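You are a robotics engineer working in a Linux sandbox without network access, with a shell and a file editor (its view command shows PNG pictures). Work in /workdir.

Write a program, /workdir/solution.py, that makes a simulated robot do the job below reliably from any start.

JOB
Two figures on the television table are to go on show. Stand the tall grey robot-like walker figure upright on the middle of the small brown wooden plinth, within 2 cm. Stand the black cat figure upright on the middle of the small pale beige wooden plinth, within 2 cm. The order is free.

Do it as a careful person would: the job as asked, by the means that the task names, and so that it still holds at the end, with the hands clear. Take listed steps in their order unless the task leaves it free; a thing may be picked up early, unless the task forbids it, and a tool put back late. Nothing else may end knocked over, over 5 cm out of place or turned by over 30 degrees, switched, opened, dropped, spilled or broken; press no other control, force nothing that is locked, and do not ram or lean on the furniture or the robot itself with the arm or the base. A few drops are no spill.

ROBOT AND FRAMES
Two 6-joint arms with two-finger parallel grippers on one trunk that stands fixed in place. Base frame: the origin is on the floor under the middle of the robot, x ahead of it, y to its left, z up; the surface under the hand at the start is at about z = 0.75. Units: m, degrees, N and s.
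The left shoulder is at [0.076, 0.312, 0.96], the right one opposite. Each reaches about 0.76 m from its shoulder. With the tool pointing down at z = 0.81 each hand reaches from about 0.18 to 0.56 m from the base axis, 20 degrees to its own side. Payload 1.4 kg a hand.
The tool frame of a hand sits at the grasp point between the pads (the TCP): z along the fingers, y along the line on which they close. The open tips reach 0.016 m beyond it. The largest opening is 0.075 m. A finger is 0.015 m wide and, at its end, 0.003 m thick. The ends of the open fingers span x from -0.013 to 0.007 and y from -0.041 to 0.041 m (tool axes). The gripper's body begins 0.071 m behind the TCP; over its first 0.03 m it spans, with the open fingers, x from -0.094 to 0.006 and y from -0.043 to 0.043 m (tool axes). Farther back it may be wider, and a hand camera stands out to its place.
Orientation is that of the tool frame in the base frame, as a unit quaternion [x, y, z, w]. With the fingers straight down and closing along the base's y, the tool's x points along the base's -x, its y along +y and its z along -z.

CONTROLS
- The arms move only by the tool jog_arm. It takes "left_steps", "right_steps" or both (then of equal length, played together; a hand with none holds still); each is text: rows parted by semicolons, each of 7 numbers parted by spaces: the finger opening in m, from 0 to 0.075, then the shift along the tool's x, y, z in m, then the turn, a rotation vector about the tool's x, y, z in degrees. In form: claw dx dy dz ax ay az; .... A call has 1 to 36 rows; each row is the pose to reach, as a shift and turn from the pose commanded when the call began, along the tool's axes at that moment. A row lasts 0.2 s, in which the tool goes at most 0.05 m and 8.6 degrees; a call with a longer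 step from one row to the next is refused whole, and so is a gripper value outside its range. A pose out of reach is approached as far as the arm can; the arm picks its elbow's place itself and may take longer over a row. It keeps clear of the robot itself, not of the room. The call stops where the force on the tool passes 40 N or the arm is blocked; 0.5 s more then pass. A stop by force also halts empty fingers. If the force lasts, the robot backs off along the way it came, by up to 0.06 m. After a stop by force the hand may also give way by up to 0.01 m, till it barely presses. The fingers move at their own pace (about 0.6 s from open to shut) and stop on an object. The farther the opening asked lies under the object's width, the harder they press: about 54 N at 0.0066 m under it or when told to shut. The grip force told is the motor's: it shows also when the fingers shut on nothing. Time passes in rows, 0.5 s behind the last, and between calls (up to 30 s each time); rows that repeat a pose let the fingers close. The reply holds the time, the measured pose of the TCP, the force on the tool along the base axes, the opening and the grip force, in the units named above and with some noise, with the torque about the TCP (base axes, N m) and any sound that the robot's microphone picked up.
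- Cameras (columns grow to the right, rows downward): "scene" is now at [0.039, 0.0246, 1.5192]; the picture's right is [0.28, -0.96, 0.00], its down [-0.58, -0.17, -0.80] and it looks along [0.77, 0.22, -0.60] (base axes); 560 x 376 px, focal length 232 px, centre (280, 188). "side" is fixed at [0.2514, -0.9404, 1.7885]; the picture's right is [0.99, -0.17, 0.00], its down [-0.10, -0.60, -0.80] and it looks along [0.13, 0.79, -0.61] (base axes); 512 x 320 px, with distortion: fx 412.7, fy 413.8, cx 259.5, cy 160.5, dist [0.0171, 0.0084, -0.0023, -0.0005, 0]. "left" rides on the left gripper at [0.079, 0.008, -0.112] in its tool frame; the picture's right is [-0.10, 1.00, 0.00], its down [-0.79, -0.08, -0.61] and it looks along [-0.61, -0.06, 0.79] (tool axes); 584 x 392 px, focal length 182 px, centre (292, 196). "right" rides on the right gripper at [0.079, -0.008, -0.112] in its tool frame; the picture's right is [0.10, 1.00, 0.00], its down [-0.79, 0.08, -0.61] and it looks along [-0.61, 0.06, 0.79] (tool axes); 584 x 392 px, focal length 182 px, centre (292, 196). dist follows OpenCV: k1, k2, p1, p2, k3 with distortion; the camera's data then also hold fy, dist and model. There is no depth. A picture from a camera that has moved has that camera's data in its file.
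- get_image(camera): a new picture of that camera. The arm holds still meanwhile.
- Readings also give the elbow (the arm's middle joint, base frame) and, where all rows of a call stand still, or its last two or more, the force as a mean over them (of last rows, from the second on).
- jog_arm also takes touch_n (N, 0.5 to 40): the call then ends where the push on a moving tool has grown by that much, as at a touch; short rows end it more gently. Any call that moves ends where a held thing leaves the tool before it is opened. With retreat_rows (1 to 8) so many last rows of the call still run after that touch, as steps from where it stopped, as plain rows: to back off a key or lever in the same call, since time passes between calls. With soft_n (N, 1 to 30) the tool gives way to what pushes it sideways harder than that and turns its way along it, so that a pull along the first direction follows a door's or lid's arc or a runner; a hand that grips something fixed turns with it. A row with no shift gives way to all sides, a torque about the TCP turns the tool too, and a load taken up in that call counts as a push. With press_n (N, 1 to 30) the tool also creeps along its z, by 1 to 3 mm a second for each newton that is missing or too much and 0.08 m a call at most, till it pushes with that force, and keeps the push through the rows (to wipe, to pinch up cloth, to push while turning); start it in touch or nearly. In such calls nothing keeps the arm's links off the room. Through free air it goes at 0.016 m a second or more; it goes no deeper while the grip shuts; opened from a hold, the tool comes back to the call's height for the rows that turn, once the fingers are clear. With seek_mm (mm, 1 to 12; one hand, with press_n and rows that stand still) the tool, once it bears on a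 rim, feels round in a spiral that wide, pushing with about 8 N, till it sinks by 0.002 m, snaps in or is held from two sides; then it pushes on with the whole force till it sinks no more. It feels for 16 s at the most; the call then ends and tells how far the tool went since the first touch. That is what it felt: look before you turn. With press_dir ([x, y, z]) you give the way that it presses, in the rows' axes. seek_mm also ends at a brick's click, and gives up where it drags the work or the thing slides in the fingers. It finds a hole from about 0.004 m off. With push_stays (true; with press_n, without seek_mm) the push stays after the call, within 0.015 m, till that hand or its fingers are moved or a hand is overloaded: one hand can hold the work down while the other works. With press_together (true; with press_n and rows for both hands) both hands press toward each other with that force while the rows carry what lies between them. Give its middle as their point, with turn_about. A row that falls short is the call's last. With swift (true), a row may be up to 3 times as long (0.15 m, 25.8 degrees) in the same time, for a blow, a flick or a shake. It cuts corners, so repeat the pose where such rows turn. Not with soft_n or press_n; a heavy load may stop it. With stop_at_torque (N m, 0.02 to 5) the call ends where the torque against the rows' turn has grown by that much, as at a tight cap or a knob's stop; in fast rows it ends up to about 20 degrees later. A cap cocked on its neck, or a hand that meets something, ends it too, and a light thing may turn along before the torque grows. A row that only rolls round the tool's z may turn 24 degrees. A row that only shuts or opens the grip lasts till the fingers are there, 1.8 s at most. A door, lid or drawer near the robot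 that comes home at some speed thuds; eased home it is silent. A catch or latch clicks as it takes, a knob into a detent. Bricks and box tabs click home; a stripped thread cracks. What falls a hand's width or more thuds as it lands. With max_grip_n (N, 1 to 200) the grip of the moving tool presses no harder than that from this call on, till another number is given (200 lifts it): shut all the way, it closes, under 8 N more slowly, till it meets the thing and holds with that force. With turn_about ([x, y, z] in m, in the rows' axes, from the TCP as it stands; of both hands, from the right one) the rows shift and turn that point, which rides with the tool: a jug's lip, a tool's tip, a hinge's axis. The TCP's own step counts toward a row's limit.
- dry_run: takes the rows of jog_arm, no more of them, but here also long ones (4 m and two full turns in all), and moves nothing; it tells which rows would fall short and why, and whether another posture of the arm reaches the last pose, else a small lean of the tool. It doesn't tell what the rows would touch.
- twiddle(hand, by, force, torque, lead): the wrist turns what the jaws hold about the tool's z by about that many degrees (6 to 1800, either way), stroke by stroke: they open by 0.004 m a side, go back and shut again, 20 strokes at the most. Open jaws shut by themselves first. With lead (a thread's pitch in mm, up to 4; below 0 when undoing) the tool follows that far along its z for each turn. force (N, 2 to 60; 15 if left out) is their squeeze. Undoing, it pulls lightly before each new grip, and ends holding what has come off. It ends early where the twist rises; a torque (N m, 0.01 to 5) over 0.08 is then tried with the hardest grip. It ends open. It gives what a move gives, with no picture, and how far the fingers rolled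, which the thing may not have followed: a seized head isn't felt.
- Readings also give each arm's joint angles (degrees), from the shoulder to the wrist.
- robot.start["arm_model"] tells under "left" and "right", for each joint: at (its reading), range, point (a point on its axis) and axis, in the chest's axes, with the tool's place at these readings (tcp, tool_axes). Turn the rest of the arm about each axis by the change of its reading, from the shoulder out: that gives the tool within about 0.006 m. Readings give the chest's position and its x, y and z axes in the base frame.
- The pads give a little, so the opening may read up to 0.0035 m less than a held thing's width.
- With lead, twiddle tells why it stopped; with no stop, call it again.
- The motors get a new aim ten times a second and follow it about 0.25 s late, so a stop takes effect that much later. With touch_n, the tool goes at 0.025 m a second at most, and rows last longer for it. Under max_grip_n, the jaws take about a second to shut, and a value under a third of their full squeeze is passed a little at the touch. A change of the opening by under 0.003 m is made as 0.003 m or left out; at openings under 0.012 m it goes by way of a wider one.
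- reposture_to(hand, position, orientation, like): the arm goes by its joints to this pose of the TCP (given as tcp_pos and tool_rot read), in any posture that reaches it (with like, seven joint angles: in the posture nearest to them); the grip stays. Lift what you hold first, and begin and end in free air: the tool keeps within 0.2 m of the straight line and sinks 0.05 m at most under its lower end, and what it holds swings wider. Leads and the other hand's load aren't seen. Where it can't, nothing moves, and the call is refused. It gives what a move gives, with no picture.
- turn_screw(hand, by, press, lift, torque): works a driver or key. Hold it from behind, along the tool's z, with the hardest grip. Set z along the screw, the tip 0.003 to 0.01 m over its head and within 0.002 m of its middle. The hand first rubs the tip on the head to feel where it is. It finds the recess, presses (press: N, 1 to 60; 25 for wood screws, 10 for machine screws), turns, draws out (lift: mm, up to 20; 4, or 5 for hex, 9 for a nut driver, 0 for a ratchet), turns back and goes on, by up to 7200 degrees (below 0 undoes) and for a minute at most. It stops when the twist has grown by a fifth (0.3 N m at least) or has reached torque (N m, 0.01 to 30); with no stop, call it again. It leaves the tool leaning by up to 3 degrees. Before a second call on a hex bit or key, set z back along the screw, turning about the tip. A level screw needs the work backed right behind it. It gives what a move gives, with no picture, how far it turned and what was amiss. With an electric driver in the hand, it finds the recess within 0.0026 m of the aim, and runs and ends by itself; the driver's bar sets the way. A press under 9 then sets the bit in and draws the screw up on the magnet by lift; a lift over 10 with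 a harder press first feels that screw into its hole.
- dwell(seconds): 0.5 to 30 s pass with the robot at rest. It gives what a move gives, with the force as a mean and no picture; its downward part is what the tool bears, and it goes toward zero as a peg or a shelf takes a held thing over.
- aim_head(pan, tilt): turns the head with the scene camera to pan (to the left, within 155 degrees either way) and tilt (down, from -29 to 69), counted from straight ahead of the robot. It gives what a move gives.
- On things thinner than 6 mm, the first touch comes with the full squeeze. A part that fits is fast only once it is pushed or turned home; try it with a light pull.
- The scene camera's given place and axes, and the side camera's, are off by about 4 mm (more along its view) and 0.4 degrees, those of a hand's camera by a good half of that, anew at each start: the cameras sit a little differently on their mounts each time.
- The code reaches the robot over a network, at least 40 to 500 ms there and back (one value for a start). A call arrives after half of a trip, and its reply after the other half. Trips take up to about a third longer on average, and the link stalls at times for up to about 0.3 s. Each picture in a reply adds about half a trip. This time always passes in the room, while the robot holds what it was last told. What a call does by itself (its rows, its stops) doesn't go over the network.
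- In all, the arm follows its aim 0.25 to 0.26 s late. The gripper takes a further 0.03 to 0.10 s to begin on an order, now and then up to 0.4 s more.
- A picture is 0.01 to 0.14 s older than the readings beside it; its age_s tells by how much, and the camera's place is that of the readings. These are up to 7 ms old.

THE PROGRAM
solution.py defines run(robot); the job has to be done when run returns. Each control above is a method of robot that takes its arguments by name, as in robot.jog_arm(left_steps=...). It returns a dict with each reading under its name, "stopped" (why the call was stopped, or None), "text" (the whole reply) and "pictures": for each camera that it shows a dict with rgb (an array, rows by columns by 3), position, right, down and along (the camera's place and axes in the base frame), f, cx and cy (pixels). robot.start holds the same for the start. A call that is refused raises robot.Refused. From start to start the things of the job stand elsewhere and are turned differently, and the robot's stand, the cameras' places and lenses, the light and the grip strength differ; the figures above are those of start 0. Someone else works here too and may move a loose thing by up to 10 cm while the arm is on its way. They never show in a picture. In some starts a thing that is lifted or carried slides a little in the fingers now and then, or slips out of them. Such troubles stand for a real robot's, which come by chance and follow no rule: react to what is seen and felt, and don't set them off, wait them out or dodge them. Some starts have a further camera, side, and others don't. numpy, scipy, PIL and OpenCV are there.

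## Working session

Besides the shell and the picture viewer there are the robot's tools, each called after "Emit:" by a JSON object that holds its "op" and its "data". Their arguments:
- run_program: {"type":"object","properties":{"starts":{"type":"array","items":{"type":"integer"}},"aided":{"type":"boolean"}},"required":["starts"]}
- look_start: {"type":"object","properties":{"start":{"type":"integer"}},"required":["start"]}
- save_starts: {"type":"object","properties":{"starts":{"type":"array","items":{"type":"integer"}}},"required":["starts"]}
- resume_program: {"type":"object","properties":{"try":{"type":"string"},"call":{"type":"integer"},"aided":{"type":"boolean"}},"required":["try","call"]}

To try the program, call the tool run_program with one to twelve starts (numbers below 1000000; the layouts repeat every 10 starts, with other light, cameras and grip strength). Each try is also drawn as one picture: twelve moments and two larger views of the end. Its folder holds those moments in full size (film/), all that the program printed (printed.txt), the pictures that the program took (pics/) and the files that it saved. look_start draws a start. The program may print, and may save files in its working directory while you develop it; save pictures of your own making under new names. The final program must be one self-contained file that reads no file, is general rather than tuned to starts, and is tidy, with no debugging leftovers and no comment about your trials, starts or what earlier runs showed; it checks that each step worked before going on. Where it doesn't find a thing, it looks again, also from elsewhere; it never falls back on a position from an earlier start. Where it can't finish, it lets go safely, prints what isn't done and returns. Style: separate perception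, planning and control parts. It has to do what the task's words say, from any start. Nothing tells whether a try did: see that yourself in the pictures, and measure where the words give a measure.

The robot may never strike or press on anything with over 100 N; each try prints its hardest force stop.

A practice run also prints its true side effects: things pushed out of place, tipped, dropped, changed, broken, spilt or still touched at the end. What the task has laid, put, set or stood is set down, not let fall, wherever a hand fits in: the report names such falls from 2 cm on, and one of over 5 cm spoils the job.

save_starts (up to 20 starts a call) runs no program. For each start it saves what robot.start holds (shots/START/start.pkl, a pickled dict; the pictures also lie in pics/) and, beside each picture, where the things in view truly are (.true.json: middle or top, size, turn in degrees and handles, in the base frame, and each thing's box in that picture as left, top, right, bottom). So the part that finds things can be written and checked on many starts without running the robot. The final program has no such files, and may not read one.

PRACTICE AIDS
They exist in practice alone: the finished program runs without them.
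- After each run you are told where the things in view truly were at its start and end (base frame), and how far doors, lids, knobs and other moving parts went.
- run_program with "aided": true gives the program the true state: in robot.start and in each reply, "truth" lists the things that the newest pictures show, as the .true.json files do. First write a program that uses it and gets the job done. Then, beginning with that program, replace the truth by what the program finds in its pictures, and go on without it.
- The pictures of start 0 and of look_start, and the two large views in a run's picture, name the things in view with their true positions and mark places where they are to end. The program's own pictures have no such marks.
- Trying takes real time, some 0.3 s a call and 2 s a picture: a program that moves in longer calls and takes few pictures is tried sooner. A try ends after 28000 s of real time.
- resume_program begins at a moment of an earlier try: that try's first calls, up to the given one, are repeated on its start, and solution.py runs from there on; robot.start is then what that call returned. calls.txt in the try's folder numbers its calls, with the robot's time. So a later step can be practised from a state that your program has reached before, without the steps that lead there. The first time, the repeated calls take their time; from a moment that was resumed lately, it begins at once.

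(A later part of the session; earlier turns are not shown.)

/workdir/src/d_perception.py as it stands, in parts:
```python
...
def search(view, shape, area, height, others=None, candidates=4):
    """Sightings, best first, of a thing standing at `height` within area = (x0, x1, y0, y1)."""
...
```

Emit:
{"op": "run_program", "data": {"starts": [40,41,42,43,44,45,47,49], "aided": true}}

```text
start 40: the program ran to its end; ended at 182 s after 129 calls; force stops 0; side effects: figure cat tipped; figure tall tipped; figure cat was dropped, not set down; figure tall was dropped, not set down; picture: runs/041_start40/film.png
truly, at the start (base frame, m): walker figure middle [0.69, 0.145, 1.049], turned -100.0 degrees; plinth middle [0.42, 0.3, 0.966], turned 0.0 degrees; cat figure middle [0.566, 0.108, 1.032], turned 70.0 degrees; plinth middle [0.453, 0.077, 0.966], turned -15.0 degrees; sticky note pad middle [0.325, -0.41, 0.753], turned -70.0 degrees; disc mailer middle [0.455, -0.49, 0.756], turned 2.0 degrees; sticky note pad middle [0.322, -0.52, 0.753], turned -115.0 degrees; remote control power key middle [0.514, -0.077, 0.976], slid to -0.0 (shut 0.0, open 0.003); remote control input key middle [0.551, -0.084, 0.976], slid to -0.0 (shut 0.0, open 0.003); remote control middle [0.585, -0.09, 0.963], turned 80.0 degrees; remote control louder key middle [0.585, -0.09, 0.976], slid to -0.0 (shut 0.0, open 0.003); tent card middle [0.525, 0.43, 0.978], turned -35.0 degrees; tent card middle [0.437, 0.69, 0.987], turned -35.0 degrees; remote control quieter key middle [0.619, -0.096, 0.976], slid to -0.0 (shut 0.0, open 0.003); audio mixer mic pan knob middle [0.408, -0.63, 0.791], turned to 135.0 degrees (shut 0.0, open 270.0); audio mixer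 mic level knob middle [0.383, -0.63, 0.788], turned to 0.0 degrees (shut 0.0, open 270.0)
truly, at the end (base frame, m): walker figure middle [0.6, 0.324, 0.984], turned -86.0 degrees; plinth middle [0.42, 0.3, 0.966], turned 0.0 degrees; cat figure middle [0.612, 0.076, 0.99], turned 82.0 degrees; plinth middle [0.451, 0.077, 0.966], turned -14.0 degrees; tent card middle [0.525, 0.43, 0.978], turned -35.0 degrees; tent card middle [0.437, 0.69, 0.987], turned -35.0 degrees; television middle [0.643, 0.68, 1.266], turned -70.0 degrees
truly, parts that move: remote control power key slides from 0 (shut) to 3 (open) mm: -0 at the start, -0 to -0 on the way, -0 at the end; remote control input key slides from 0 (shut) to 3 (open) mm: -0 at the start, -0 to -0 on the way, -0 at the end; remote control louder key slides from 0 (shut) to 3 (open) mm: -0 at the start, -0 to -0 on the way, -0 at the end; remote control quieter key slides from 0 (shut) to 3 (open) mm: -0 at the start, -0 to -0 on the way, -0 at the end; audio mixer mic pan knob turns from 0 (shut) to 270 (open) degrees: 135 at the start, 135 to 135 on the way, 135 at the end; audio mixer mic level knob turns from 0 (shut) to 270 (open) degrees: 0 at the start, 0 to 0 on the way, 0 at the end; audio mixer mic bass knob turns from 0 (shut) to 270 (open) degrees: 135 at the start, 135 to 135 on the way, 135 at the end; audio mixer mic treble knob turns from 0 (shut) to 270 (open) degrees: 135 at the start, 135 to 135 on the way, 135 at the end
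#35 t44   ! DROP cat at 59
Setback: the fingers don't hold the cat.
#104 t128   ! DROP walker at 49
Setback: the fingers don't hold the walker.
Not done: the walker isn't seen on the middle of the brown plinth.
Not done: the cat isn't seen on the middle of the beige plinth. | calls 129 cpu 55 wall 804

start 41: the program ran to its end; ended at 173 s after 125 calls; force stops 0; side effects: figure cat tipped; figure tall tipped; figure cat was dropped, not set down; figure tall was dropped, not set down; picture: runs/041_start41/film.png
truly, at the start (base frame, m): walker figure middle [0.69, -0.055, 1.049], turned -100.0 degrees; plinth middle [0.42, 0.1, 0.966], turned 0.0 degrees; cat figure middle [0.562, -0.116, 1.032], turned 118.0 degrees; plinth middle [0.395, -0.114, 0.966], turned 17.0 degrees; tent card middle [0.525, 0.23, 0.978], turned -35.0 degrees; tent card middle [0.437, 0.49, 0.987], turned -35.0 degrees; sticky note pad middle [0.325, -0.61, 0.753], turned -70.0 degrees; remote control power key middle [0.514, -0.277, 0.976], slid to -0.0 (shut 0.0, open 0.003); walker figure middle [0.398, 0.649, 1.059], turned -70.0 degrees; remote control input key middle [0.551, -0.284, 0.976], slid to -0.0 (shut 0.0, open 0.003); remote control louder key middle [0.585, -0.29, 0.976], slid to -0.0 (shut 0.0, open 0.003); sticky note pad middle [0.322, -0.72, 0.753], turned -115.0 degrees; remote control middle [0.585, -0.29, 0.963], turned 80.0 degrees; remote control quieter key middle [0.619, -0.296, 0.976], slid to -0.0 (shut 0.0, open 0.003); disc mailer middle [0.455, -0.69, 0.756], turned 2.0 degrees; television middle [0.643, 0.48, 1.266], turned -70.0 degrees
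truly, at the end (base frame, m): walker figure middle [0.59, 0.005, 0.982], turned -127.0 degrees; plinth middle [0.414, 0.106, 0.966], turned -2.0 degrees; cat figure middle [0.598, -0.171, 0.977], turned -48.0 degrees; plinth middle [0.393, -0.115, 0.966], turned 17.0 degrees; tent card middle [0.437, 0.49, 0.987], turned -35.0 degrees; walker figure middle [0.398, 0.649, 1.059], turned -70.0 degrees; television middle [0.643, 0.48, 1.266], turned -70.0 degrees; remote control power key middle [0.514, -0.277, 0.976], slid to -0.0 (shut 0.0, open 0.003); remote control input key middle [0.551, -0.284, 0.976], slid to -0.0 (shut 0.0, open 0.003); tent card middle [0.525, 0.23, 0.978], turned -35.0 degrees; remote control louder key middle [0.585, -0.29, 0.976], slid to -0.0 (shut 0.0, open 0.003); remote control middle [0.585, -0.29, 0.963], turned 80.0 degrees; remote control quieter key middle [0.619, -0.296, 0.976], slid to -0.0 (shut 0.0, open 0.003)
truly, parts that move: remote control power key slides from 0 (shut) to 3 (open) mm: -0 at the start, -0 to -0 on the way, -0 at the end; remote control input key slides from 0 (shut) to 3 (open) mm: -0 at the start, -0 to -0 on the way, -0 at the end; remote control louder key slides from 0 (shut) to 3 (open) mm: -0 at the start, -0 to -0 on the way, -0 at the end; remote control quieter key slides from 0 (shut) to 3 (open) mm: -0 at the start, -0 to -0 on the way, -0 at the end; television speaker volume knob turns from 0 (shut) to 270 (open) degrees: 135 at the start, 135 to 135 on the way, 135 at the end; television power key slides from 0 (shut) to 3 (open) mm: -0 at the start, -0 to -0 on the way, -0 at the end
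#36 t44   ! DROP cat at 35
Setback: the fingers don't hold the cat.
#100 t120   ! DROP walker at 53
Setback: the fingers don't hold the walker.
Not done: the walker isn't seen on the middle of the brown plinth.
Not done: the cat isn't seen on the middle of the beige plinth. | calls 125 cpu 58 wall 828

start 42: the program ran to its end; ended at 1016 s after 568 calls; force stops 0; side effects: figure cat tipped; plinth was pushed out of place; figure cat was dropped, not set down; picture: runs/041_start42/film.png
truly, at the start (base frame, m): walker figure middle [0.69, 0.045, 1.049], turned -100.0 degrees; plinth middle [0.42, 0.2, 0.966], turned 0.0 degrees; cat figure middle [0.577, 0.001, 1.032], turned -127.0 degrees; plinth middle [0.466, 0.01, 0.966], turned -114.0 degrees; sticky note pad middle [0.325, -0.51, 0.753], turned -70.0 degrees; disc mailer middle [0.455, -0.59, 0.756], turned 2.0 degrees; tent card middle [0.437, 0.59, 0.987], turned -35.0 degrees; sticky note pad middle [0.322, -0.62, 0.753], turned -115.0 degrees; remote control power key middle [0.514, -0.177, 0.976], slid to -0.0 (shut 0.0, open 0.003); remote control input key middle [0.551, -0.184, 0.976], slid to -0.0 (shut 0.0, open 0.003); remote control middle [0.585, -0.19, 0.963], turned 80.0 degrees; remote control louder key middle [0.585, -0.19, 0.976], slid to -0.0 (shut 0.0, open 0.003); tent card middle [0.525, 0.33, 0.978], turned -35.0 degrees; walker figure middle [0.398, 0.749, 1.059], turned -70.0 degrees; remote control quieter key middle [0.619, -0.196, 0.976], slid to -0.0 (shut 0.0, open 0.003); audio mixer mic pan knob middle [0.408, -0.73, 0.791], turned to 135.0 degrees (shut 0.0, open 270.0)
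truly, at the end (base frame, m): walker figure middle [0.403, 0.128, 1.049], turned -126.0 degrees; plinth middle [0.325, 0.258, 0.966], turned 14.0 degrees; cat figure middle [0.377, 0.222, 0.979], turned -64.0 degrees; plinth middle [0.464, 0.009, 0.966], turned -113.0 degrees; tent card middle [0.437, 0.59, 0.987], turned -35.0 degrees; tent card middle [0.525, 0.33, 0.978], turned -35.0 degrees; walker figure middle [0.398, 0.749, 1.059], turned -70.0 degrees; television middle [0.643, 0.58, 1.266], turned -70.0 degrees
truly, parts that move: remote control power key slides from 0 (shut) to 3 (open) mm: -0 at the start, -0 to -0 on the way, -0 at the end; remote control input key slides from 0 (shut) to 3 (open) mm: -0 at the start, -0 to -0 on the way, -0 at the end; remote control louder key slides from 0 (shut) to 3 (open) mm: -0 at the start, -0 to -0 on the way, -0 at the end; remote control quieter key slides from 0 (shut) to 3 (open) mm: -0 at the start, -0 to -0 on the way, -0 at the end; audio mixer mic pan knob turns from 0 (shut) to 270 (open) degrees: 135 at the start, 135 to 135 on the way, 135 at the end; audio mixer mic bass knob turns from 0 (shut) to 270 (open) degrees: 135 at the start, 135 to 135 on the way, 135 at the end; audio mixer mic treble knob turns from 0 (shut) to 270 (open) degrees: 135 at the start, 135 to 135 on the way, 135 at the end; television speaker volume knob turns from 0 (shut) to 270 (open) degrees: 135 at the start, 135 to 135 on the way, 135 at the end
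the fingers don't hold the walker.
Setback: something was moved.
#275 t414   ! stopped stopped in row 5 (left hand): the held thing left the tool; the commanded pose is now the measured one
Setback: the fingers don't hold the walker.
#324 t504   ! stopped stopped in row 3 (right hand): the held thing left the tool; the commanded pose is now the measured one
Setback: the fingers don't hold the walker.
Setback: something was moved.
Setback: something was moved.
#429 t724   ! stopped stopped in row 6 (right hand): the held thing left the tool; the commanded pose is now the measured one
Setback: the fingers don't hold the walker.
Setback: something was moved.
Setback: something was moved.
#543 t954   ! DROP walker at 32
Setback: the fingers don't hold the walker.
Not done: the walker isn't seen on the middle of the brown plinth.
Not done: the cat isn't seen on the middle of the beige plinth. | calls 568 cpu 399 wall 5145

start 43: the program ran to its end; ended at 309 s after 225 calls; force stops 0; side effects: figure cat tipped; figure tall tipped; figure cat was dropped, not set down; figure tall was dropped, not set down; picture: runs/041_start43/film.png
truly, at the start (base frame, m): walker figure middle [0.69, 0.095, 1.049], turned -100.0 degrees; plinth middle [0.42, 0.25, 0.966], turned 0.0 degrees; cat figure middle [0.536, 0.022, 1.032], turned -82.0 degrees; plinth middle [0.419, 0.063, 0.966], turned 84.0 degrees; sticky note pad middle [0.325, -0.46, 0.753], turned -70.0 degrees; remote control power key middle [0.514, -0.127, 0.976], slid to -0.0 (shut 0.0, open 0.003); remote control input key middle [0.551, -0.134, 0.976], slid to -0.0 (shut 0.0, open 0.003); remote control middle [0.585, -0.14, 0.963], turned 80.0 degrees; remote control louder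 key middle [0.585, -0.14, 0.976], slid to -0.0 (shut 0.0, open 0.003); tent card middle [0.437, 0.64, 0.987], turned -35.0 degrees; disc mailer middle [0.455, -0.54, 0.756], turned 2.0 degrees; remote control quieter key middle [0.619, -0.146, 0.976], slid to -0.0 (shut 0.0, open 0.003); tent card middle [0.525, 0.38, 0.978], turned -35.0 degrees; sticky note pad middle [0.322, -0.57, 0.753], turned -115.0 degrees; walker figure middle [0.398, 0.799, 1.059], turned -70.0 degrees; audio mixer mic level knob middle [0.383, -0.68, 0.788], turned to 0.0 degrees (shut 0.0, open 270.0)
truly, at the end (base frame, m): walker figure middle [0.585, 0.206, 0.984], turned -104.0 degrees; plinth middle [0.42, 0.25, 0.966], turned 0.0 degrees; cat figure middle [0.559, -0.002, 0.977], turned -101.0 degrees; plinth middle [0.419, 0.063, 0.966], turned 84.0 degrees; tent card middle [0.437, 0.64, 0.987], turned -35.0 degrees; tent card middle [0.525, 0.38, 0.978], turned -35.0 degrees; television middle [0.643, 0.63, 1.266], turned -70.0 degrees; walker figure middle [0.398, 0.799, 1.059], turned -70.0 degrees
truly, parts that move: remote control power key slides from 0 (shut) to 3 (open) mm: -0 at the start, -0 to -0 on the way, -0 at the end; remote control input key slides from 0 (shut) to 3 (open) mm: -0 at the start, -0 to -0 on the way, -0 at the end; remote control louder key slides from 0 (shut) to 3 (open) mm: -0 at the start, -0 to -0 on the way, -0 at the end; remote control quieter key slides from 0 (shut) to 3 (open) mm: -0 at the start, -0 to -0 on the way, -0 at the end; audio mixer mic level knob turns from 0 (shut) to 270 (open) degrees: 0 at the start, 0 to 0 on the way, 0 at the end; television speaker volume knob turns from 0 (shut) to 270 (open) degrees: 135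 at the start, 135 to 135 on the way, 135 at the end; television power key slides from 0 (shut) to 3 (open) mm: -0 at the start, -0 to -0 on the way, -0 at the end
Setback: something was moved.
#45 t63   ! slid
Setback: the cat has slid in the fingers.
#84 t113   ! slid
Setback: the cat has slid in the fingers.
#129 t167   ! DROP cat at 44
Setback: the fingers don't hold the cat.
#200 t255   ! DROP walker at 44
Setback: the fingers don't hold the walker.
Not done: the walker isn't seen on the middle of the brown plinth.
Not done: the cat isn't seen on the middle of the beige plinth. | calls 225 cpu 98 wall 1225

start 44: the program ran to its end; ended at 374 s after 257 calls; force stops 0; side effects: figure tall tipped; figure tall was dropped, not set down; picture: runs/041_start44/film.png
truly, at the start (base frame, m): walker figure middle [0.69, 0.045, 1.049], turned -100.0 degrees; plinth middle [0.42, 0.2, 0.966], turned 0.0 degrees; cat figure middle [0.488, -0.085, 1.032], turned 147.0 degrees; plinth middle [0.433, 0.015, 0.966], turned -1.0 degrees; sticky note pad middle [0.325, -0.51, 0.753], turned -70.0 degrees; disc mailer middle [0.455, -0.59, 0.756], turned 2.0 degrees; tent card middle [0.437, 0.59, 0.987], turned -35.0 degrees; sticky note pad middle [0.322, -0.62, 0.753], turned -115.0 degrees; remote control power key middle [0.514, -0.177, 0.976], slid to -0.0 (shut 0.0, open 0.003); remote control input key middle [0.551, -0.184, 0.976], slid to -0.0 (shut 0.0, open 0.003); remote control middle [0.585, -0.19, 0.963], turned 80.0 degrees; remote control louder key middle [0.585, -0.19, 0.976], slid to -0.0 (shut 0.0, open 0.003); tent card middle [0.525, 0.33, 0.978], turned -35.0 degrees; walker figure middle [0.398, 0.749, 1.059],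 turned -70.0 degrees; remote control quieter key middle [0.619, -0.196, 0.976], slid to -0.0 (shut 0.0, open 0.003); audio mixer mic level knob middle [0.383, -0.73, 0.788], turned to 0.0 degrees (shut 0.0, open 270.0)
truly, at the end (base frame, m): walker figure middle [0.584, 0.096, 0.984], turned -125.0 degrees; plinth middle [0.42, 0.2, 0.966], turned 0.0 degrees; cat figure middle [0.431, 0.016, 1.054], turned -130.0 degrees; plinth middle [0.432, 0.017, 0.966], turned 0.0 degrees; tent card middle [0.437, 0.59, 0.987], turned -35.0 degrees; tent card middle [0.525, 0.33, 0.978], turned -35.0 degrees; walker figure middle [0.398, 0.749, 1.059], turned -70.0 degrees; television middle [0.643, 0.58, 1.266], turned -70.0 degrees
truly, parts that move: remote control power key slides from 0 (shut) to 3 (open) mm: -0 at the start, -0 to -0 on the way, -0 at the end; remote control input key slides from 0 (shut) to 3 (open) mm: -0 at the start, -0 to -0 on the way, -0 at the end; remote control louder key slides from 0 (shut) to 3 (open) mm: -0 at the start, -0 to -0 on the way, -0 at the end; remote control quieter key slides from 0 (shut) to 3 (open) mm: -0 at the start, -0 to -0 on the way, -0 at the end; audio mixer mic level knob turns from 0 (shut) to 270 (open) degrees: 0 at the start, 0 to 0 on the way, 0 at the end; audio mixer mic pan knob turns from 0 (shut) to 270 (open) degrees: 135 at the start, 135 to 135 on the way, 135 at the end; audio mixer mic bass knob turns from 0 (shut) to 270 (open) degrees: 135 at the start, 135 to 135 on the way, 135 at the end; television power key slides from 0 (shut) to 3 (open) mm: -0 at the start, -0 to -0 on the way, -0 at the end
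#49 t57   ! DROP walker at 56
Setback: the fingers don't hold the walker.
#103 t133   ! DROP cat at 53
Setback: the fingers don't hold the cat.
#113 t146   ! leaning cat [460 -32 968] 21 err [11 28 5] tilt 21
#115 t156   ! leaning cat [455 -33 968] 20 err [6 27 5] tilt 21
#117 t161   ! leaning cat [464 -32 967] 21 err [14 28 4] tilt 21
Not done: the walker isn't seen on the middle of the brown plinth. | calls 257 cpu 94 wall 1327

start 45: the program ran to its end; ended at 255 s after 141 calls; force stops 0; side effects: figure cat tipped; figure tall tipped; figure tall was dropped, not set down; figure cat was dropped, not set down; picture: runs/041_start45/film.png
truly, at the start (base frame, m): walker figure middle [0.69, 0.045, 1.049], turned -100.0 degrees; plinth middle [0.42, 0.2, 0.966], turned 0.0 degrees; cat figure middle [0.555, 0.007, 1.032], turned 178.0 degrees; plinth middle [0.459, 0.008, 0.966], turned 64.0 degrees; sticky note pad middle [0.325, -0.51, 0.753], turned -70.0 degrees; disc mailer middle [0.455, -0.59, 0.756], turned 2.0 degrees; tent card middle [0.437, 0.59, 0.987], turned -35.0 degrees; sticky note pad middle [0.322, -0.62, 0.753], turned -115.0 degrees; remote control input key middle [0.551, -0.184, 0.976], slid to -0.0 (shut 0.0, open 0.003); remote control middle [0.585, -0.19, 0.963], turned 80.0 degrees; remote control louder key middle [0.585, -0.19, 0.976], slid to -0.0 (shut 0.0, open 0.003); walker figure middle [0.398, 0.749, 1.059], turned -70.0 degrees; tent card middle [0.525, 0.33, 0.978], turned -35.0 degrees; audio mixer mic pan knob middle [0.408, -0.73, 0.791], turned to 135.0 degrees (shut 0.0, open 270.0); remote control quieter key middle [0.619, -0.196, 0.976], slid to -0.0 (shut 0.0, open 0.003); audio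 mixer mic bass knob middle [0.433, -0.73, 0.794], turned to 135.0 degrees (shut 0.0, open 270.0)
truly, at the end (base frame, m): walker figure middle [0.62, 0.185, 0.983], turned -92.0 degrees; plinth middle [0.42, 0.2, 0.966], turned 0.0 degrees; cat figure middle [0.599, -0.065, 0.977], turned -102.0 degrees; plinth middle [0.459, 0.008, 0.966], turned 64.0 degrees; tent card middle [0.437, 0.59, 0.987], turned -35.0 degrees; tent card middle [0.525, 0.33, 0.978], turned -35.0 degrees; walker figure middle [0.398, 0.749, 1.059], turned -70.0 degrees; television middle [0.643, 0.58, 1.266], turned -70.0 degrees
truly, parts that move: remote control input key slides from 0 (shut) to 3 (open) mm: -0 at the start, -0 to -0 on the way, -0 at the end; remote control louder key slides from 0 (shut) to 3 (open) mm: -0 at the start, -0 to -0 on the way, -0 at the end; audio mixer mic pan knob turns from 0 (shut) to 270 (open) degrees: 135 at the start, 135 to 135 on the way, 135 at the end; remote control quieter key slides from 0 (shut) to 3 (open) mm: -0 at the start, -0 to -0 on the way, -0 at the end; audio mixer mic bass knob turns from 0 (shut) to 270 (open) degrees: 135 at the start, 135 to 135 on the way, 135 at the end; audio mixer mic treble knob turns from 0 (shut) to 270 (open) degrees: 135 at the start, 135 to 135 on the way, 135 at the end; audio mixer mic gain knob turns from 0 (shut) to 270 (open) degrees: 0 at the start, 0 to 0 on the way, 0 at the end; television speaker volume knob turns from 0 (shut) to 270 (open) degrees: 135 at the start, 135 to 135 on the way, 135 at the end
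#34 t53   ! DROP cat at 52
Setback: the fingers don't hold the cat.
#89 t132   ! DROP walker at 23
Setback: the fingers don't hold the walker.
#101 t155   ! leaning cat [555 -55 965] 13 err [-45 7 65] tilt 104
Setback: the right hand doesn't see the cat.
Not done: the walker isn't seen on the middle of the brown plinth.
Not done: the cat isn't seen on the middle of the beige plinth. | calls 141 cpu 74 wall 1071

start 47: the program ran to its end; ended at 172 s after 121 calls; force stops 0; side effects: figure cat tipped; figure tall tipped; figure tall was dropped, not set down; picture: runs/041_start47/film.png
truly, at the start (base frame, m): walker figure middle [0.69, -0.055, 1.049], turned -100.0 degrees; plinth middle [0.42, 0.1, 0.966], turned 0.0 degrees; cat figure middle [0.531, -0.09, 1.032], turned 1.0 degrees; plinth middle [0.428, -0.124, 0.966], turned 17.0 degrees; tent card middle [0.525, 0.23, 0.978], turned -35.0 degrees; tent card middle [0.437, 0.49, 0.987], turned -35.0 degrees; sticky note pad middle [0.325, -0.61, 0.753], turned -70.0 degrees; remote control power key middle [0.514, -0.277, 0.976], slid to -0.0 (shut 0.0, open 0.003); remote control input key middle [0.551, -0.284, 0.976], slid to -0.0 (shut 0.0, open 0.003); walker figure middle [0.398, 0.649, 1.059], turned -70.0 degrees; sticky note pad middle [0.322, -0.72, 0.753], turned -115.0 degrees; remote control louder key middle [0.585, -0.29, 0.976], slid to -0.0 (shut 0.0, open 0.003); remote control middle [0.585, -0.29, 0.963], turned 80.0 degrees; disc mailer middle [0.455, -0.69, 0.756], turned 2.0 degrees; remote control quieter key middle [0.619, -0.296, 0.976], slid to -0.0 (shut 0.0, open 0.003); television middle [0.643, 0.48, 1.266], turned -70.0 degrees
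truly, at the end (base frame, m): walker figure middle [0.613, 0.016, 0.983], turned -105.0 degrees; plinth middle [0.42, 0.1, 0.966], turned 0.0 degrees; cat figure middle [0.649, -0.184, 0.977], turned -31.0 degrees; plinth middle [0.428, -0.124, 0.966], turned 17.0 degrees; tent card middle [0.437, 0.49, 0.987], turned -35.0 degrees; walker figure middle [0.398, 0.649, 1.059], turned -70.0 degrees; television middle [0.643, 0.48, 1.266], turned -70.0 degrees; remote control power key middle [0.514, -0.277, 0.976], slid to -0.0 (shut 0.0, open 0.003); remote control input key middle [0.551, -0.284, 0.976], slid to -0.0 (shut 0.0, open 0.003); tent card middle [0.525, 0.23, 0.978], turned -35.0 degrees; remote control louder key middle [0.585, -0.29, 0.976], slid to -0.0 (shut 0.0, open 0.003); remote control middle [0.585, -0.29, 0.963], turned 80.0 degrees
truly, parts that move: remote control power key slides from 0 (shut) to 3 (open) mm: -0 at the start, -0 to -0 on the way, -0 at the end; remote control input key slides from 0 (shut) to 3 (open) mm: -0 at the start, -0 to -0 on the way, -0 at the end; remote control louder key slides from 0 (shut) to 3 (open) mm: -0 at the start, -0 to -0 on the way, -0 at the end; remote control quieter key slides from 0 (shut) to 3 (open) mm: -0 at the start, -0 to -0 on the way, -0 at the end; television speaker volume knob turns from 0 (shut) to 270 (open) degrees: 135 at the start, 135 to 135 on the way, 135 at the end; television power key slides from 0 (shut) to 3 (open) mm: -0 at the start, -0 to -0 on the way, -0 at the end
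#32 t45   ! DROP cat at 68
Setback: the fingers don't hold the cat.
#96 t118   ! DROP walker at 54
Setback: the fingers don't hold the walker.
Not done: the walker isn't seen on the middle of the brown plinth.
Not done: the cat isn't seen on the middle of the beige plinth. | calls 121 cpu 53 wall 811

start 49: the program ran to its end; ended at 350 s after 204 calls; force stops 0; side effects: figure tall tipped; plinth tipped; plinth on the floor; plinth was pushed out of place; picture: runs/041_start49/film.png
truly, at the start (base frame, m): walker figure middle [0.69, 0.045, 1.049], turned -100.0 degrees; plinth middle [0.42, 0.2, 0.966], turned 0.0 degrees; cat figure middle [0.611, -0.089, 1.032], turned -3.0 degrees; plinth middle [0.428, 0.015, 0.966], turned -39.0 degrees; sticky note pad middle [0.325, -0.51, 0.753], turned -70.0 degrees; disc mailer middle [0.455, -0.59, 0.756], turned 2.0 degrees; tent card middle [0.437, 0.59, 0.987], turned -35.0 degrees; sticky note pad middle [0.322, -0.62, 0.753], turned -115.0 degrees; remote control power key middle [0.514, -0.177, 0.976], slid to -0.0 (shut 0.0, open 0.003); remote control input key middle [0.551, -0.184, 0.976], slid to -0.0 (shut 0.0, open 0.003); remote control middle [0.585, -0.19, 0.963], turned 80.0 degrees; remote control louder key middle [0.585, -0.19, 0.976], slid to -0.0 (shut 0.0, open 0.003); tent card middle [0.525, 0.33, 0.978], turned -35.0 degrees; walker figure middle [0.398, 0.749, 1.059], turned -70.0 degrees; remote control quieter key middle [0.619, -0.196, 0.976], slid to -0.0 (shut 0.0, open 0.003); audio mixer mic level knob middle [0.383, -0.73, 0.788], turned to 0.0 degrees (shut 0.0, open 270.0)
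truly, at the end (base frame, m): walker figure middle [0.403, -0.002, 0.984], turned 137.0 degrees; plinth middle [0.42, 0.2, 0.966], turned 0.0 degrees; cat figure middle [0.431, -0.09, 1.038], turned 39.0 degrees; plinth middle [0.445, 0.388, 0.025], turned -172.0 degrees; tent card middle [0.437, 0.59, 0.987], turned -35.0 degrees; tent card middle [0.525, 0.33, 0.978], turned -35.0 degrees; walker figure middle [0.398, 0.749, 1.059], turned -70.0 degrees; television middle [0.643, 0.58, 1.266], turned -70.0 degrees
truly, parts that move: remote control power key slides from 0 (shut) to 3 (open) mm: -0 at the start, -0 to -0 on the way, -0 at the end; remote control input key slides from 0 (shut) to 3 (open) mm: -0 at the start, -0 to -0 on the way, -0 at the end; remote control louder key slides from 0 (shut) to 3 (open) mm: -0 at the start, -0 to -0 on the way, -0 at the end; remote control quieter key slides from 0 (shut) to 3 (open) mm: -0 at the start, -0 to -0 on the way, -0 at the end; audio mixer mic level knob turns from 0 (shut) to 270 (open) degrees: 0 at the start, 0 to 0 on the way, 0 at the end; audio mixer mic pan knob turns from 0 (shut) to 270 (open) degrees: 135 at the start, 135 to 135 on the way, 135 at the end; audio mixer mic bass knob turns from 0 (shut) to 270 (open) degrees: 135 at the start, 135 to 135 on the way, 135 at the end; television speaker volume knob turns from 0 (shut) to 270 (open) degrees: 135 at the start, 135 to 135 on the way, 135 at the end
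#54 t77   ! DROP walker at 24
Setback: the fingers don't hold the walker.
#110 t171   ! slid
Setback: the cat has slid in the fingers.
Setback: the beige plinth is no longer where it was.
Not done: the walker isn't seen on the middle of the brown plinth.
Not done: the cat isn't seen on the middle of the beige plinth. | calls 204 cpu 81 wall 1291
```

```bash
cd /workdir/dev
cat > so.py <<'E'
import glob,re,os
n=0;ev=[]
for d in sorted(glob.glob('/workdir/runs/0[1-4]*_start*')):
    k=int(os.path.basename(d)[:3])
    if k not in (16,17,21,37,38,40): continue
    T=open(d+'/trace.txt').read().split('\n');n+=1;fig=None;pl={};foot=None
    for l in T:
        if m:=re.search(r'PLAN (\w+)',l): fig=m[1]
        if m:=re.search(r'search (\w+) plinth (\d\.\d+)/\S+ \[(-?\d+) (-?\d+)\]',l):
            if float(m[2])>1.8: pl['cat' if m[1]=='beige' else 'walker']=(int(m[3]),int(m[4]))
        if 'Transfer.lift' in l: foot=None
        if m:=re.search(r'foot \[(-?\d+) (-?\d+)',l): foot=(int(m[1]),int(m[2]))
        if 'left the tool' in l or '! slid' in l:
            dist=foot and ((foot[0]-pl[fig][0])**2+(foot[1]-pl[fig][1])**2)**.5
            ev.append((fig,'OUT' if 'tool' in l else 'slid',dist and round(dist),os.path.basename(d)))
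print(n,'runs')
for f in('cat','walker'):
    for k in('OUT','slid'): print(f,k,'distance from plinth at the stop before:',[e[2] for e in ev if e[:2]==(f,k)])
E
python3 so.py; grep -v "fit scene\|fit left\|fit right\|search loud\|search tent\|   go \|hand " ../runs/041_start49/trace.txt | cut -c1-150 | sed -n '18,75p'
```

```text
58 runs
cat OUT distance from plinth at the stop before: [85]
cat slid distance from plinth at the stop before: [None, None, None, None, None, 151, 86, 49]
walker OUT distance from plinth at the stop before: [296, None, None, 281, 325, 297, None, None, 245, 202, None, None, 241]
walker slid distance from plinth at the stop before: [219]
#64 t92    search cat 0.12/0.78 [455 15] y-163 0.09/0.95 [436 9] y-36 0.07/0.91 [452 18] y133 err [-153 104 22] tilt 0
#64 t92    search cat 1.47/1.00 [621 -91] y-86 1.25/1.00 [619 -92] y64 1.13/1.00 [618 -93] y1 err [12 -2 -0] tilt 0
#64 t92    search walker 0.51/0.92 [376 491] y100 0.48/0.77 [418 555] y22 0.47/0.87 [403 528] y96 err [-71 516 67] tilt 98
#64 t92    search beige plinth 2.61/1.00 [336 -42] y73 1.03/1.00 [301 -88] y-6 0.55/1.00 [430 202] y0 err [9 -1 0] tilt 0
#64 t92    search brown plinth 2.31/1.00 [430 202] y0 2.29/0.56 [608 -88] y30 1.26/1.00 [324 -337] y6 err [10 2 0] tilt 0
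#64 t92    search walker 0.22/0.97 [516 310] y91 0.21/0.99 [516 315] y-88 0.20/0.93 [523 320] y149 err [69 335 67] tilt 98
#64 t92    leaning? walker False
#64 t92    search walker 0.29/0.97 [377 18] y-13 0.26/0.97 [376 14] y26 0.19/0.95 [367 15] y122 err [-70 43 67] tilt 98
#64 t92    leaning? walker False
#66 t98    search walker 0.45/1.00 [437 2] y36 0.28/0.97 [516 316] y157 0.27/0.96 [509 309] y98 err [-10 27 67] tilt 98
#66 t98    search walker 0.32/0.98 [489 295] y-27 0.29/0.95 [517 312] y152 0.22/1.00 [492 304] y-113 err [42 320 67] tilt 98
#66 t98    leaning? walker False
#66 t98    search walker 0.44/1.00 [432 9] y2 0.44/1.00 [441 3] y-141 0.34/1.00 [432 11] y160 err [-15 34 67] tilt 98
#66 t98    leaning? walker False
#68 t103    search walker 0.80/0.29 [306 -367] y-75 0.50/0.90 [371 497] y95 0.45/0.10 [288 -424] y160 err [-141 -342 67] tilt 98
#68 t103    search walker 0.23/0.96 [509 318] y-82 0.20/0.97 [510 316] y93 0.17/1.00 [507 318] y153 err [62 343 67] tilt 98
#68 t103    leaning? walker False
#68 t103    search walker 0.34/0.91 [391 -19] y-32 0.33/0.92 [389 -17] y158 0.15/0.85 [389 -33] y-70 err [-56 6 67] tilt 98
#68 t103    leaning? walker False
#71 t107    search walker 0.32/0.17 [362 13] y-72 0.27/0.44 [303 -93] y-142 0.23/0.18 [363 12] y95 err [-85 38 67] tilt 98
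#75 t117   park (2 calls) left
#75 t117    search walker []
#79 t126   park (2 calls) right
#79 t126    search walker 0.76/1.00 [777 -307] y-134 0.73/1.00 [793 -334] y-120 0.72/1.00 [773 -318] y-159 err [330 -282 67] tilt 98
#79 t126 PLAN cat right cost 0.7 pitch 25 az 20
#79 t126 Transfer.take
#84 t135    search cat 1.84/0.34 [620 -88] y-95 1.57/0.46 [619 -91] y66 1.40/0.34 [617 -92] y-22 err [12 1 -0] tilt 0
#88 t141    search cat 1.62/0.21 [618 -91] y-92 1.60/0.19 [619 -92] y7 1.32/0.22 [619 -91] y-158 err [10 -2 -0] tilt 0
#101 t160   set_fingers (1 calls) gap 0.0432 at [616 -84 1052]
#102 t160 Transfer.lift
#107 t166 Transfer.carry
#110 t171   ! slid
Setback: the cat has slid in the fingers.
#110 t171 Transfer.abandon
#113 t176   lower (3 calls) [-12 80] -> True at [559 -82 1086]
#118 t183   release (4 calls) gap 0.0749 at [559 -81 1092]
#124 t194   park (2 calls) right
#126 t196    search walker 0.00/0.98 [404 186] y-68 -0.00/0.97 [405 190] y176 -0.00/0.99 [405 183] y80 err [-43 211 89] tilt 98
#126 t196    search cat 0.10/1.00 [329 -45] y177 0.09/0.98 [336 -40] y24 0.06/1.00 [319 -46] y-141 err [-213 42 22] tilt 0
#126 t196    search cat 1.82/1.00 [552 -90] y-62 1.35/1.00 [553 -91] y-107 1.04/1.00 [551 -93] y-8 err [10 -3 -0] tilt 0
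#126 t196    search walker 0.53/0.90 [387 506] y98 0.53/0.93 [385 509] y12 0.50/0.97 [375 491] y-80 err [-60 531 67] tilt 98
#126 t196    search beige plinth 2.58/1.00 [336 -42] y74 1.06/1.00 [301 -88] y-6 0.56/1.00 [430 202] y1 err [9 -1 0] tilt 0
#126 t196    search brown plinth 2.33/1.00 [430 202] y1 1.21/1.00 [324 -337] y2 1.12/1.00 [425 -304] y3 err [10 2 0] tilt 0
#126 t196    search walker 0.25/0.98 [513 312] y94 0.23/0.98 [509 313] y152 0.12/1.00 [515 314] y-149 err [66 337 67] tilt 98
#126 t196    leaning? walker False
#126 t196    search walker 0.49/0.98 [438 4] y27 0.48/1.00 [438 23] y-16 0.42/0.98 [439 4] y-154 err [-9 29 67] tilt 98
#126 t196    leaning? walker False
#128 t204    search walker 0.56/0.18 [582 -100] y106 0.46/1.00 [434 10] y-4 0.35/0.94 [516 314] y-77 err [135 -75 67] tilt 98
#128 t204    search walker 0.35/0.97 [489 295] y-27 0.33/0.97 [494 299] y-29 0.29/0.98 [518 316] y95 err [42 320 67] tilt 98
#128 t204    leaning? walker False
#128 t204    search walker 0.41/1.00 [433 6] y9 0.40/1.00 [440 5] y-138 0.40/1.00 [431 14] y152 err [-14 31 67] tilt 98
#128 t204    leaning? walker False
#130 t209    search walker 0.82/0.30 [305 -367] y-70 0.49/0.90 [373 499] y96 0.42/0.10 [289 -423] y160 err [-142 -342 67] tilt 98
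#130 t209    search walker 0.21/0.98 [512 319] y-89 0.16/1.00 [505 317] y153 0.09/1.00 [513 312] y53 err [65 344 67] tilt 98
#130 t209    leaning? walker False
#130 t209    search walker 0.35/1.00 [376 21] y-9 0.26/0.95 [368 15] y-50 0.20/1.00 [401 23] y-161 err [-71 46 67] tilt 98
#130 t209    leaning? walker False
#133 t214    search walker 0.32/0.44 [302 -95] y-144 0.28/0.13 [363 24] y77 0.25/0.15 [362 13] y-68 err [-145 -70 67] tilt 98
```

View /workdir/runs/041_start42/film.png

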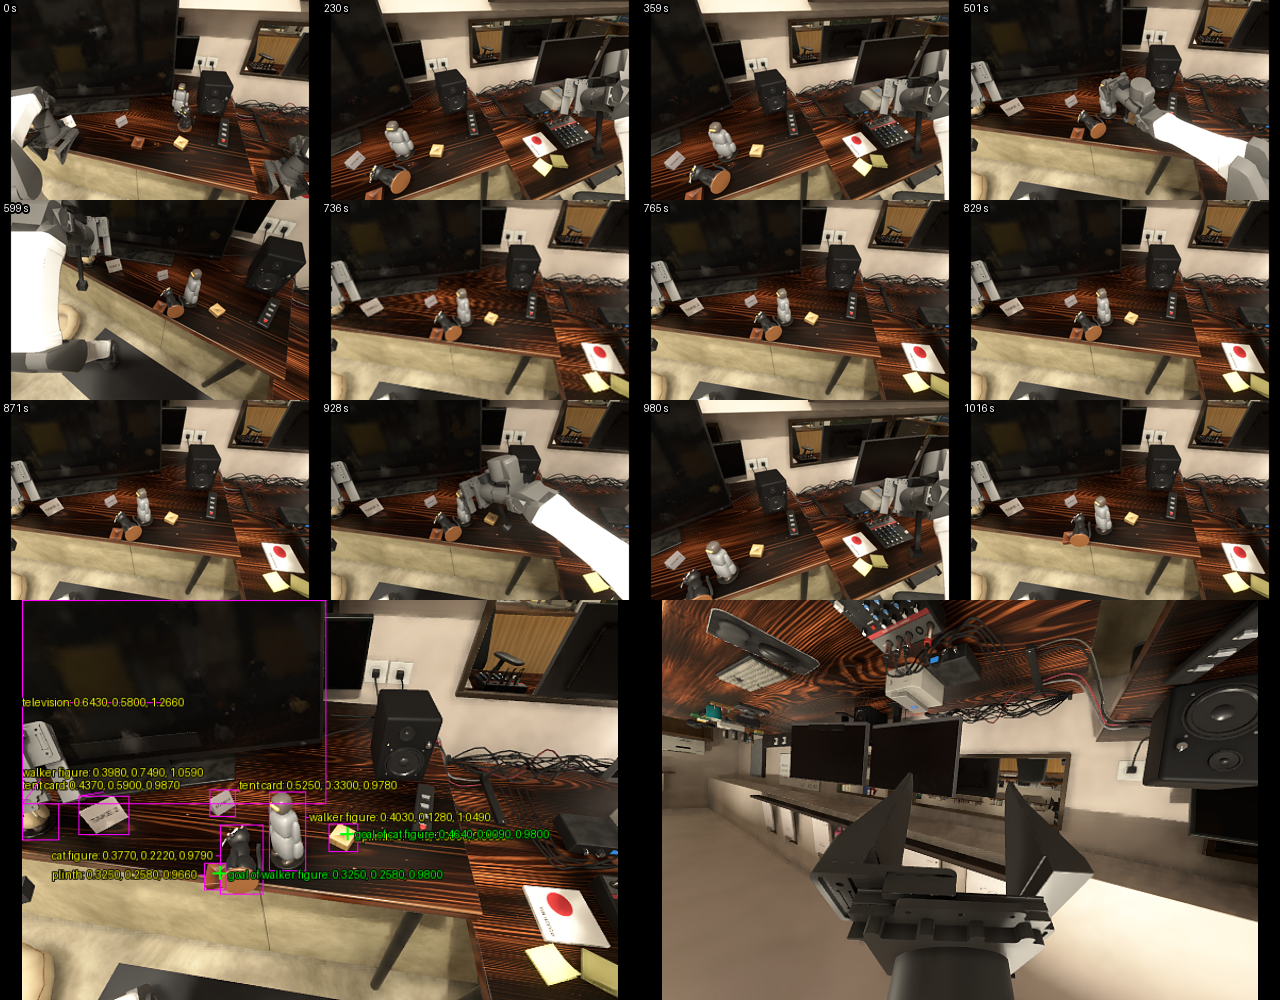

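```bash
cd /workdir/dev; sed -n 1,40p ../runs/041_start43/trace.txt | grep -v "fit scene\|search loud\|search tent" | cut -c1-190; grep -n "moved" ../runs/0{21,37,38,40}*/trace.txt | head
```

```text
#2 t4   park (2 calls) left
#5 t7   go (3 calls) right at [369 -301 1021] off [1 -0 1] 0.4deg J3 85 lag [-2 -8 -0 -0 0 -1] F [5 -0 2]
#7 t10   park (5 calls) right
#9 t11    search cat 1.54/1.00 [536 27] y-173 1.01/1.00 [537 28] y41 0.84/1.00 [536 26] y-90 err [1 2 -0] tilt 0
#9 t11    search walker 2.10/0.97 [687 99] y170 2.06/0.97 [687 99] y-14 2.03/0.98 [690 99] y-14 err [-3 4 0] tilt 0
#9 t11    search beige plinth 3.22/1.00 [420 67] y-6 1.09/1.00 [281 -53] y-21 0.53/1.00 [531 387] y50 err [1 4 0] tilt 0
#9 t11    search brown plinth 2.16/1.00 [421 254] y-2 1.11/1.00 [323 -295] y3 0.84/1.00 [420 -0] y8 err [1 4 0] tilt 0
#9 t11 PLAN cat left cost 0.7 pitch 32 az -42
#9 t11 Transfer.take
#11 t22    search brown plinth 2.15/1.00 [421 253] y-1 0.30/1.00 [418 202] y1 0.18/0.44 [540 320] y9 err [1 3 0] tilt 0
#13 t24   go (2 calls) left at [451 96 1107] off [-1 -0 -1] 0.2deg J3 93 lag [4 7 2 -5 7 3] F [1 0 3]
#14 t24    search brown plinth 1.77/0.31 [572 337] y14 0.59/0.39 [539 323] y20 0.16/0.81 [423 315] y8 err [152 87 0] tilt 0
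Setback: something was moved.
#14 t24 Transfer.abandon
#16 t27   go (2 calls) left at [391 149 1139] off [0 -0 2] 0.3deg J3 97 lag [-4 -4 5 6 -7 -5] F [2 -2 3]
#18 t29   go (2 calls) left at [369 171 1206] off [0 1 -1] 0.3deg J3 77 lag [-1 4 -6 4 -3 -1] F [-3 -1 -5]
#20 t33   park (2 calls) left
#22 t34    search walker 0.08/0.95 [497 351] y-170 -0.01/0.90 [540 365] y-102 -0.03/0.74 [536 375] y110 err [-193 256 22] tilt 0
#22 t34    search cat 0.07/1.00 [398 60] y-174 0.04/1.00 [408 62] y8 0.03/1.00 [397 60] y148 err [-138 36 22] tilt 0
#22 t34    search cat 1.51/1.00 [536 27] y-173 1.00/1.00 [537 28] y41 0.88/1.00 [536 26] y-90 err [1 2 -0] tilt 0
#22 t34    search walker 2.17/0.97 [689 99] y167 2.06/0.97 [690 99] y-14 2.04/0.97 [687 99] y-14 err [-1 4 0] tilt 0
#22 t34    search beige plinth 3.22/1.00 [420 67] y-6 1.06/1.00 [281 -53] y-21 0.52/1.00 [421 254] y-2 err [1 4 0] tilt 0
#22 t34    search brown plinth 2.17/1.00 [421 254] y-2 1.11/1.00 [328 -294] y2 0.82/1.00 [420 -1] y7 err [1 4 0] tilt 0
#22 t34 PLAN cat left cost 0.7 pitch 32 az -30
#22 t34 Transfer.take
#24 t42    search walker 2.16/0.24 [687 99] y171 2.11/0.20 [690 98] y-21 1.92/0.22 [691 100] y-8 err [-3 4 0] tilt 0
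#24 t42    search brown plinth 0.96/0.54 [540 324] y29 0.68/0.48 [542 321] y-13 0.15/0.76 [354 241] y3 err [120 74 0] tilt 0
#26 t45   go (2 calls) left at [439 78 1105] off [0 -1 -3] 0.6deg J3 96 lag [-2 6 -1 1 0 -0] F [0 -1 3]
#27 t45    search brown plinth 1.24/0.67 [421 253] y-0 0.27/0.75 [354 232] y-1 err [1 3 0] tilt 0
#28 t45    hand cat score 1.50 d [-3 -6 18] lean 3.4 err [3 -8 18] tilt 0
#30 t49   go (2 calls) left at [485 43 1096] off [-0 -1 1] 0.4deg J3 89 lag [2 -6 7 -13 -2 1] F [1 0 -0]
#31 t49    search cat 1.74/0.27 [537 26] y33 1.73/0.29 [537 27] y-172 1.52/0.24 [537 26] y-93 err [1 2 -0] tilt 0
#31 t49    search walker []
#31 t49    search brown plinth 1.41/0.58 [421 261] y2 0.16/0.65 [499 206] y1 0.16/0.47 [506 196] y-3 err [1 11 0] tilt 0
#32 t49    hand cat score 1.48 d [-3 -3 -2] lean 4.2 err [1 -13 17] tilt 0
#34 t52   go (2 calls) left at [530 13 1067] off [-0 -0 1] 0.3deg J3 83 lag [1 8 -9 -4 1 -3] F [-7 6 -4]
```

```bash
cd /workdir/dev; cat > fp.py <<'E'
import glob,re,os,math
LS={'brown plinth':1.7,'beige plinth':1.8,'cat':1.1,'walker':1.35}
R=[];N=0
for d in sorted(glob.glob('/workdir/runs/0[1-4]*_start*')):
    k=int(os.path.basename(d)[:3])
    if k not in (16,17,21,37,38,40): continue
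    T=open(d+'/trace.txt').read().split('\n');known={};intask=False;foot=None
    for l in T:
        if 'Transfer.take' in l: intask=True
        if 'park' in l: intask=False
        if m:=re.search(r'foot \[(-?\d+) (-?\d+)',l): foot=(int(m[1]),int(m[2]))
        m=re.search(r'#(\d+) .*search (brown plinth|beige plinth|cat|walker) (.*)',l)
        if not m: continue
        S=[(float(a),float(b),int(x),int(y)) for a,b,x,y in re.findall(r'(-?\d\.\d+)/(\S+) \[(-?\d+) (-?\d+)\]',m[3])]
        if not S: continue
        if not intask:
            if S[0][0]>LS[m[2]]: known[m[2]]=S[0][2:]
        elif m[2] in known:
            N+=1
            for s,sh,x,y in S:
                dd=math.dist((x,y),known[m[2]])
                near=min(math.dist((x,y),p) for n,p in known.items() if n!=m[2])
                if dd>12 and s>0.7*LS[m[2]] and sh>.25: R.append((round(s/LS[m[2]],2),sh,m[2],round(dd),'near',round(near),foot and round(math.dist((x,y),foot)),os.path.basename(d),m[1]))
print(N)
for r in sorted(R)[::-1][:25]: print(r)
E
python3 fp.py
```

```text
656
(1.76, 0.78, 'beige plinth', 79, 'near', 103, 102, '038_start119', '149')
(1.73, 0.86, 'beige plinth', 32, 'near', 56, 117, '038_start119', '146')
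(1.73, 0.86, 'beige plinth', 32, 'near', 56, 117, '038_start119', '146')
(1.58, 0.71, 'beige plinth', 102, 'near', 127, 72, '038_start119', '152')
(1.48, 0.33, 'brown plinth', 16, 'near', 237, 234, '040_start120', '37')
(1.24, 0.51, 'brown plinth', 16, 'near', 234, 230, '037_start20', '41')
(1.21, 0.54, 'brown plinth', 15, 'near', 233, 242, '016_start20', '39')
(1.21, 0.51, 'brown plinth', 16, 'near', 234, None, '038_start110', '33')
(1.2, 0.51, 'brown plinth', 16, 'near', 235, None, '038_start110', '33')
(1.16, 0.55, 'brown plinth', 16, 'near', 233, 242, '016_start20', '39')
(1.15, 0.6, 'brown plinth', 15, 'near', 233, None, '037_start20', '38')
(1.15, 0.54, 'brown plinth', 16, 'near', 234, 243, '016_start20', '39')
(1.15, 0.52, 'brown plinth', 16, 'near', 234, 229, '037_start20', '41')
(1.15, 0.4, 'brown plinth', 15, 'near', 237, None, '040_start120', '34')
(1.14, 0.56, 'brown plinth', 16, 'near', 234, 232, '038_start110', '36')
(1.13, 0.6, 'brown plinth', 15, 'near', 233, None, '037_start20', '38')
(1.13, 0.47, 'brown plinth', 184, 'near', 183, 84, '040_start124', '50')
(1.11, 0.6, 'brown plinth', 15, 'near', 233, None, '037_start20', '38')
(1.1, 0.58, 'brown plinth', 15, 'near', 233, None, '016_start20', '35')
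(1.06, 0.59, 'brown plinth', 13, 'near', 237, None, '021_start100', '36')
(1.05, 0.41, 'cat', 14, 'near', 231, 498, '017_start22', '206')
(0.96, 0.81, 'cat', 304, 'near', 79, 18, '017_start22', '120')
(0.95, 0.76, 'cat', 302, 'near', 81, 16, '017_start22', '123')
(0.94, 0.96, 'cat', 299, 'near', 84, 244, '017_start22', '270')
(0.93, 0.92, 'cat', 305, 'near', 76, 240, '017_start22', '266')
```

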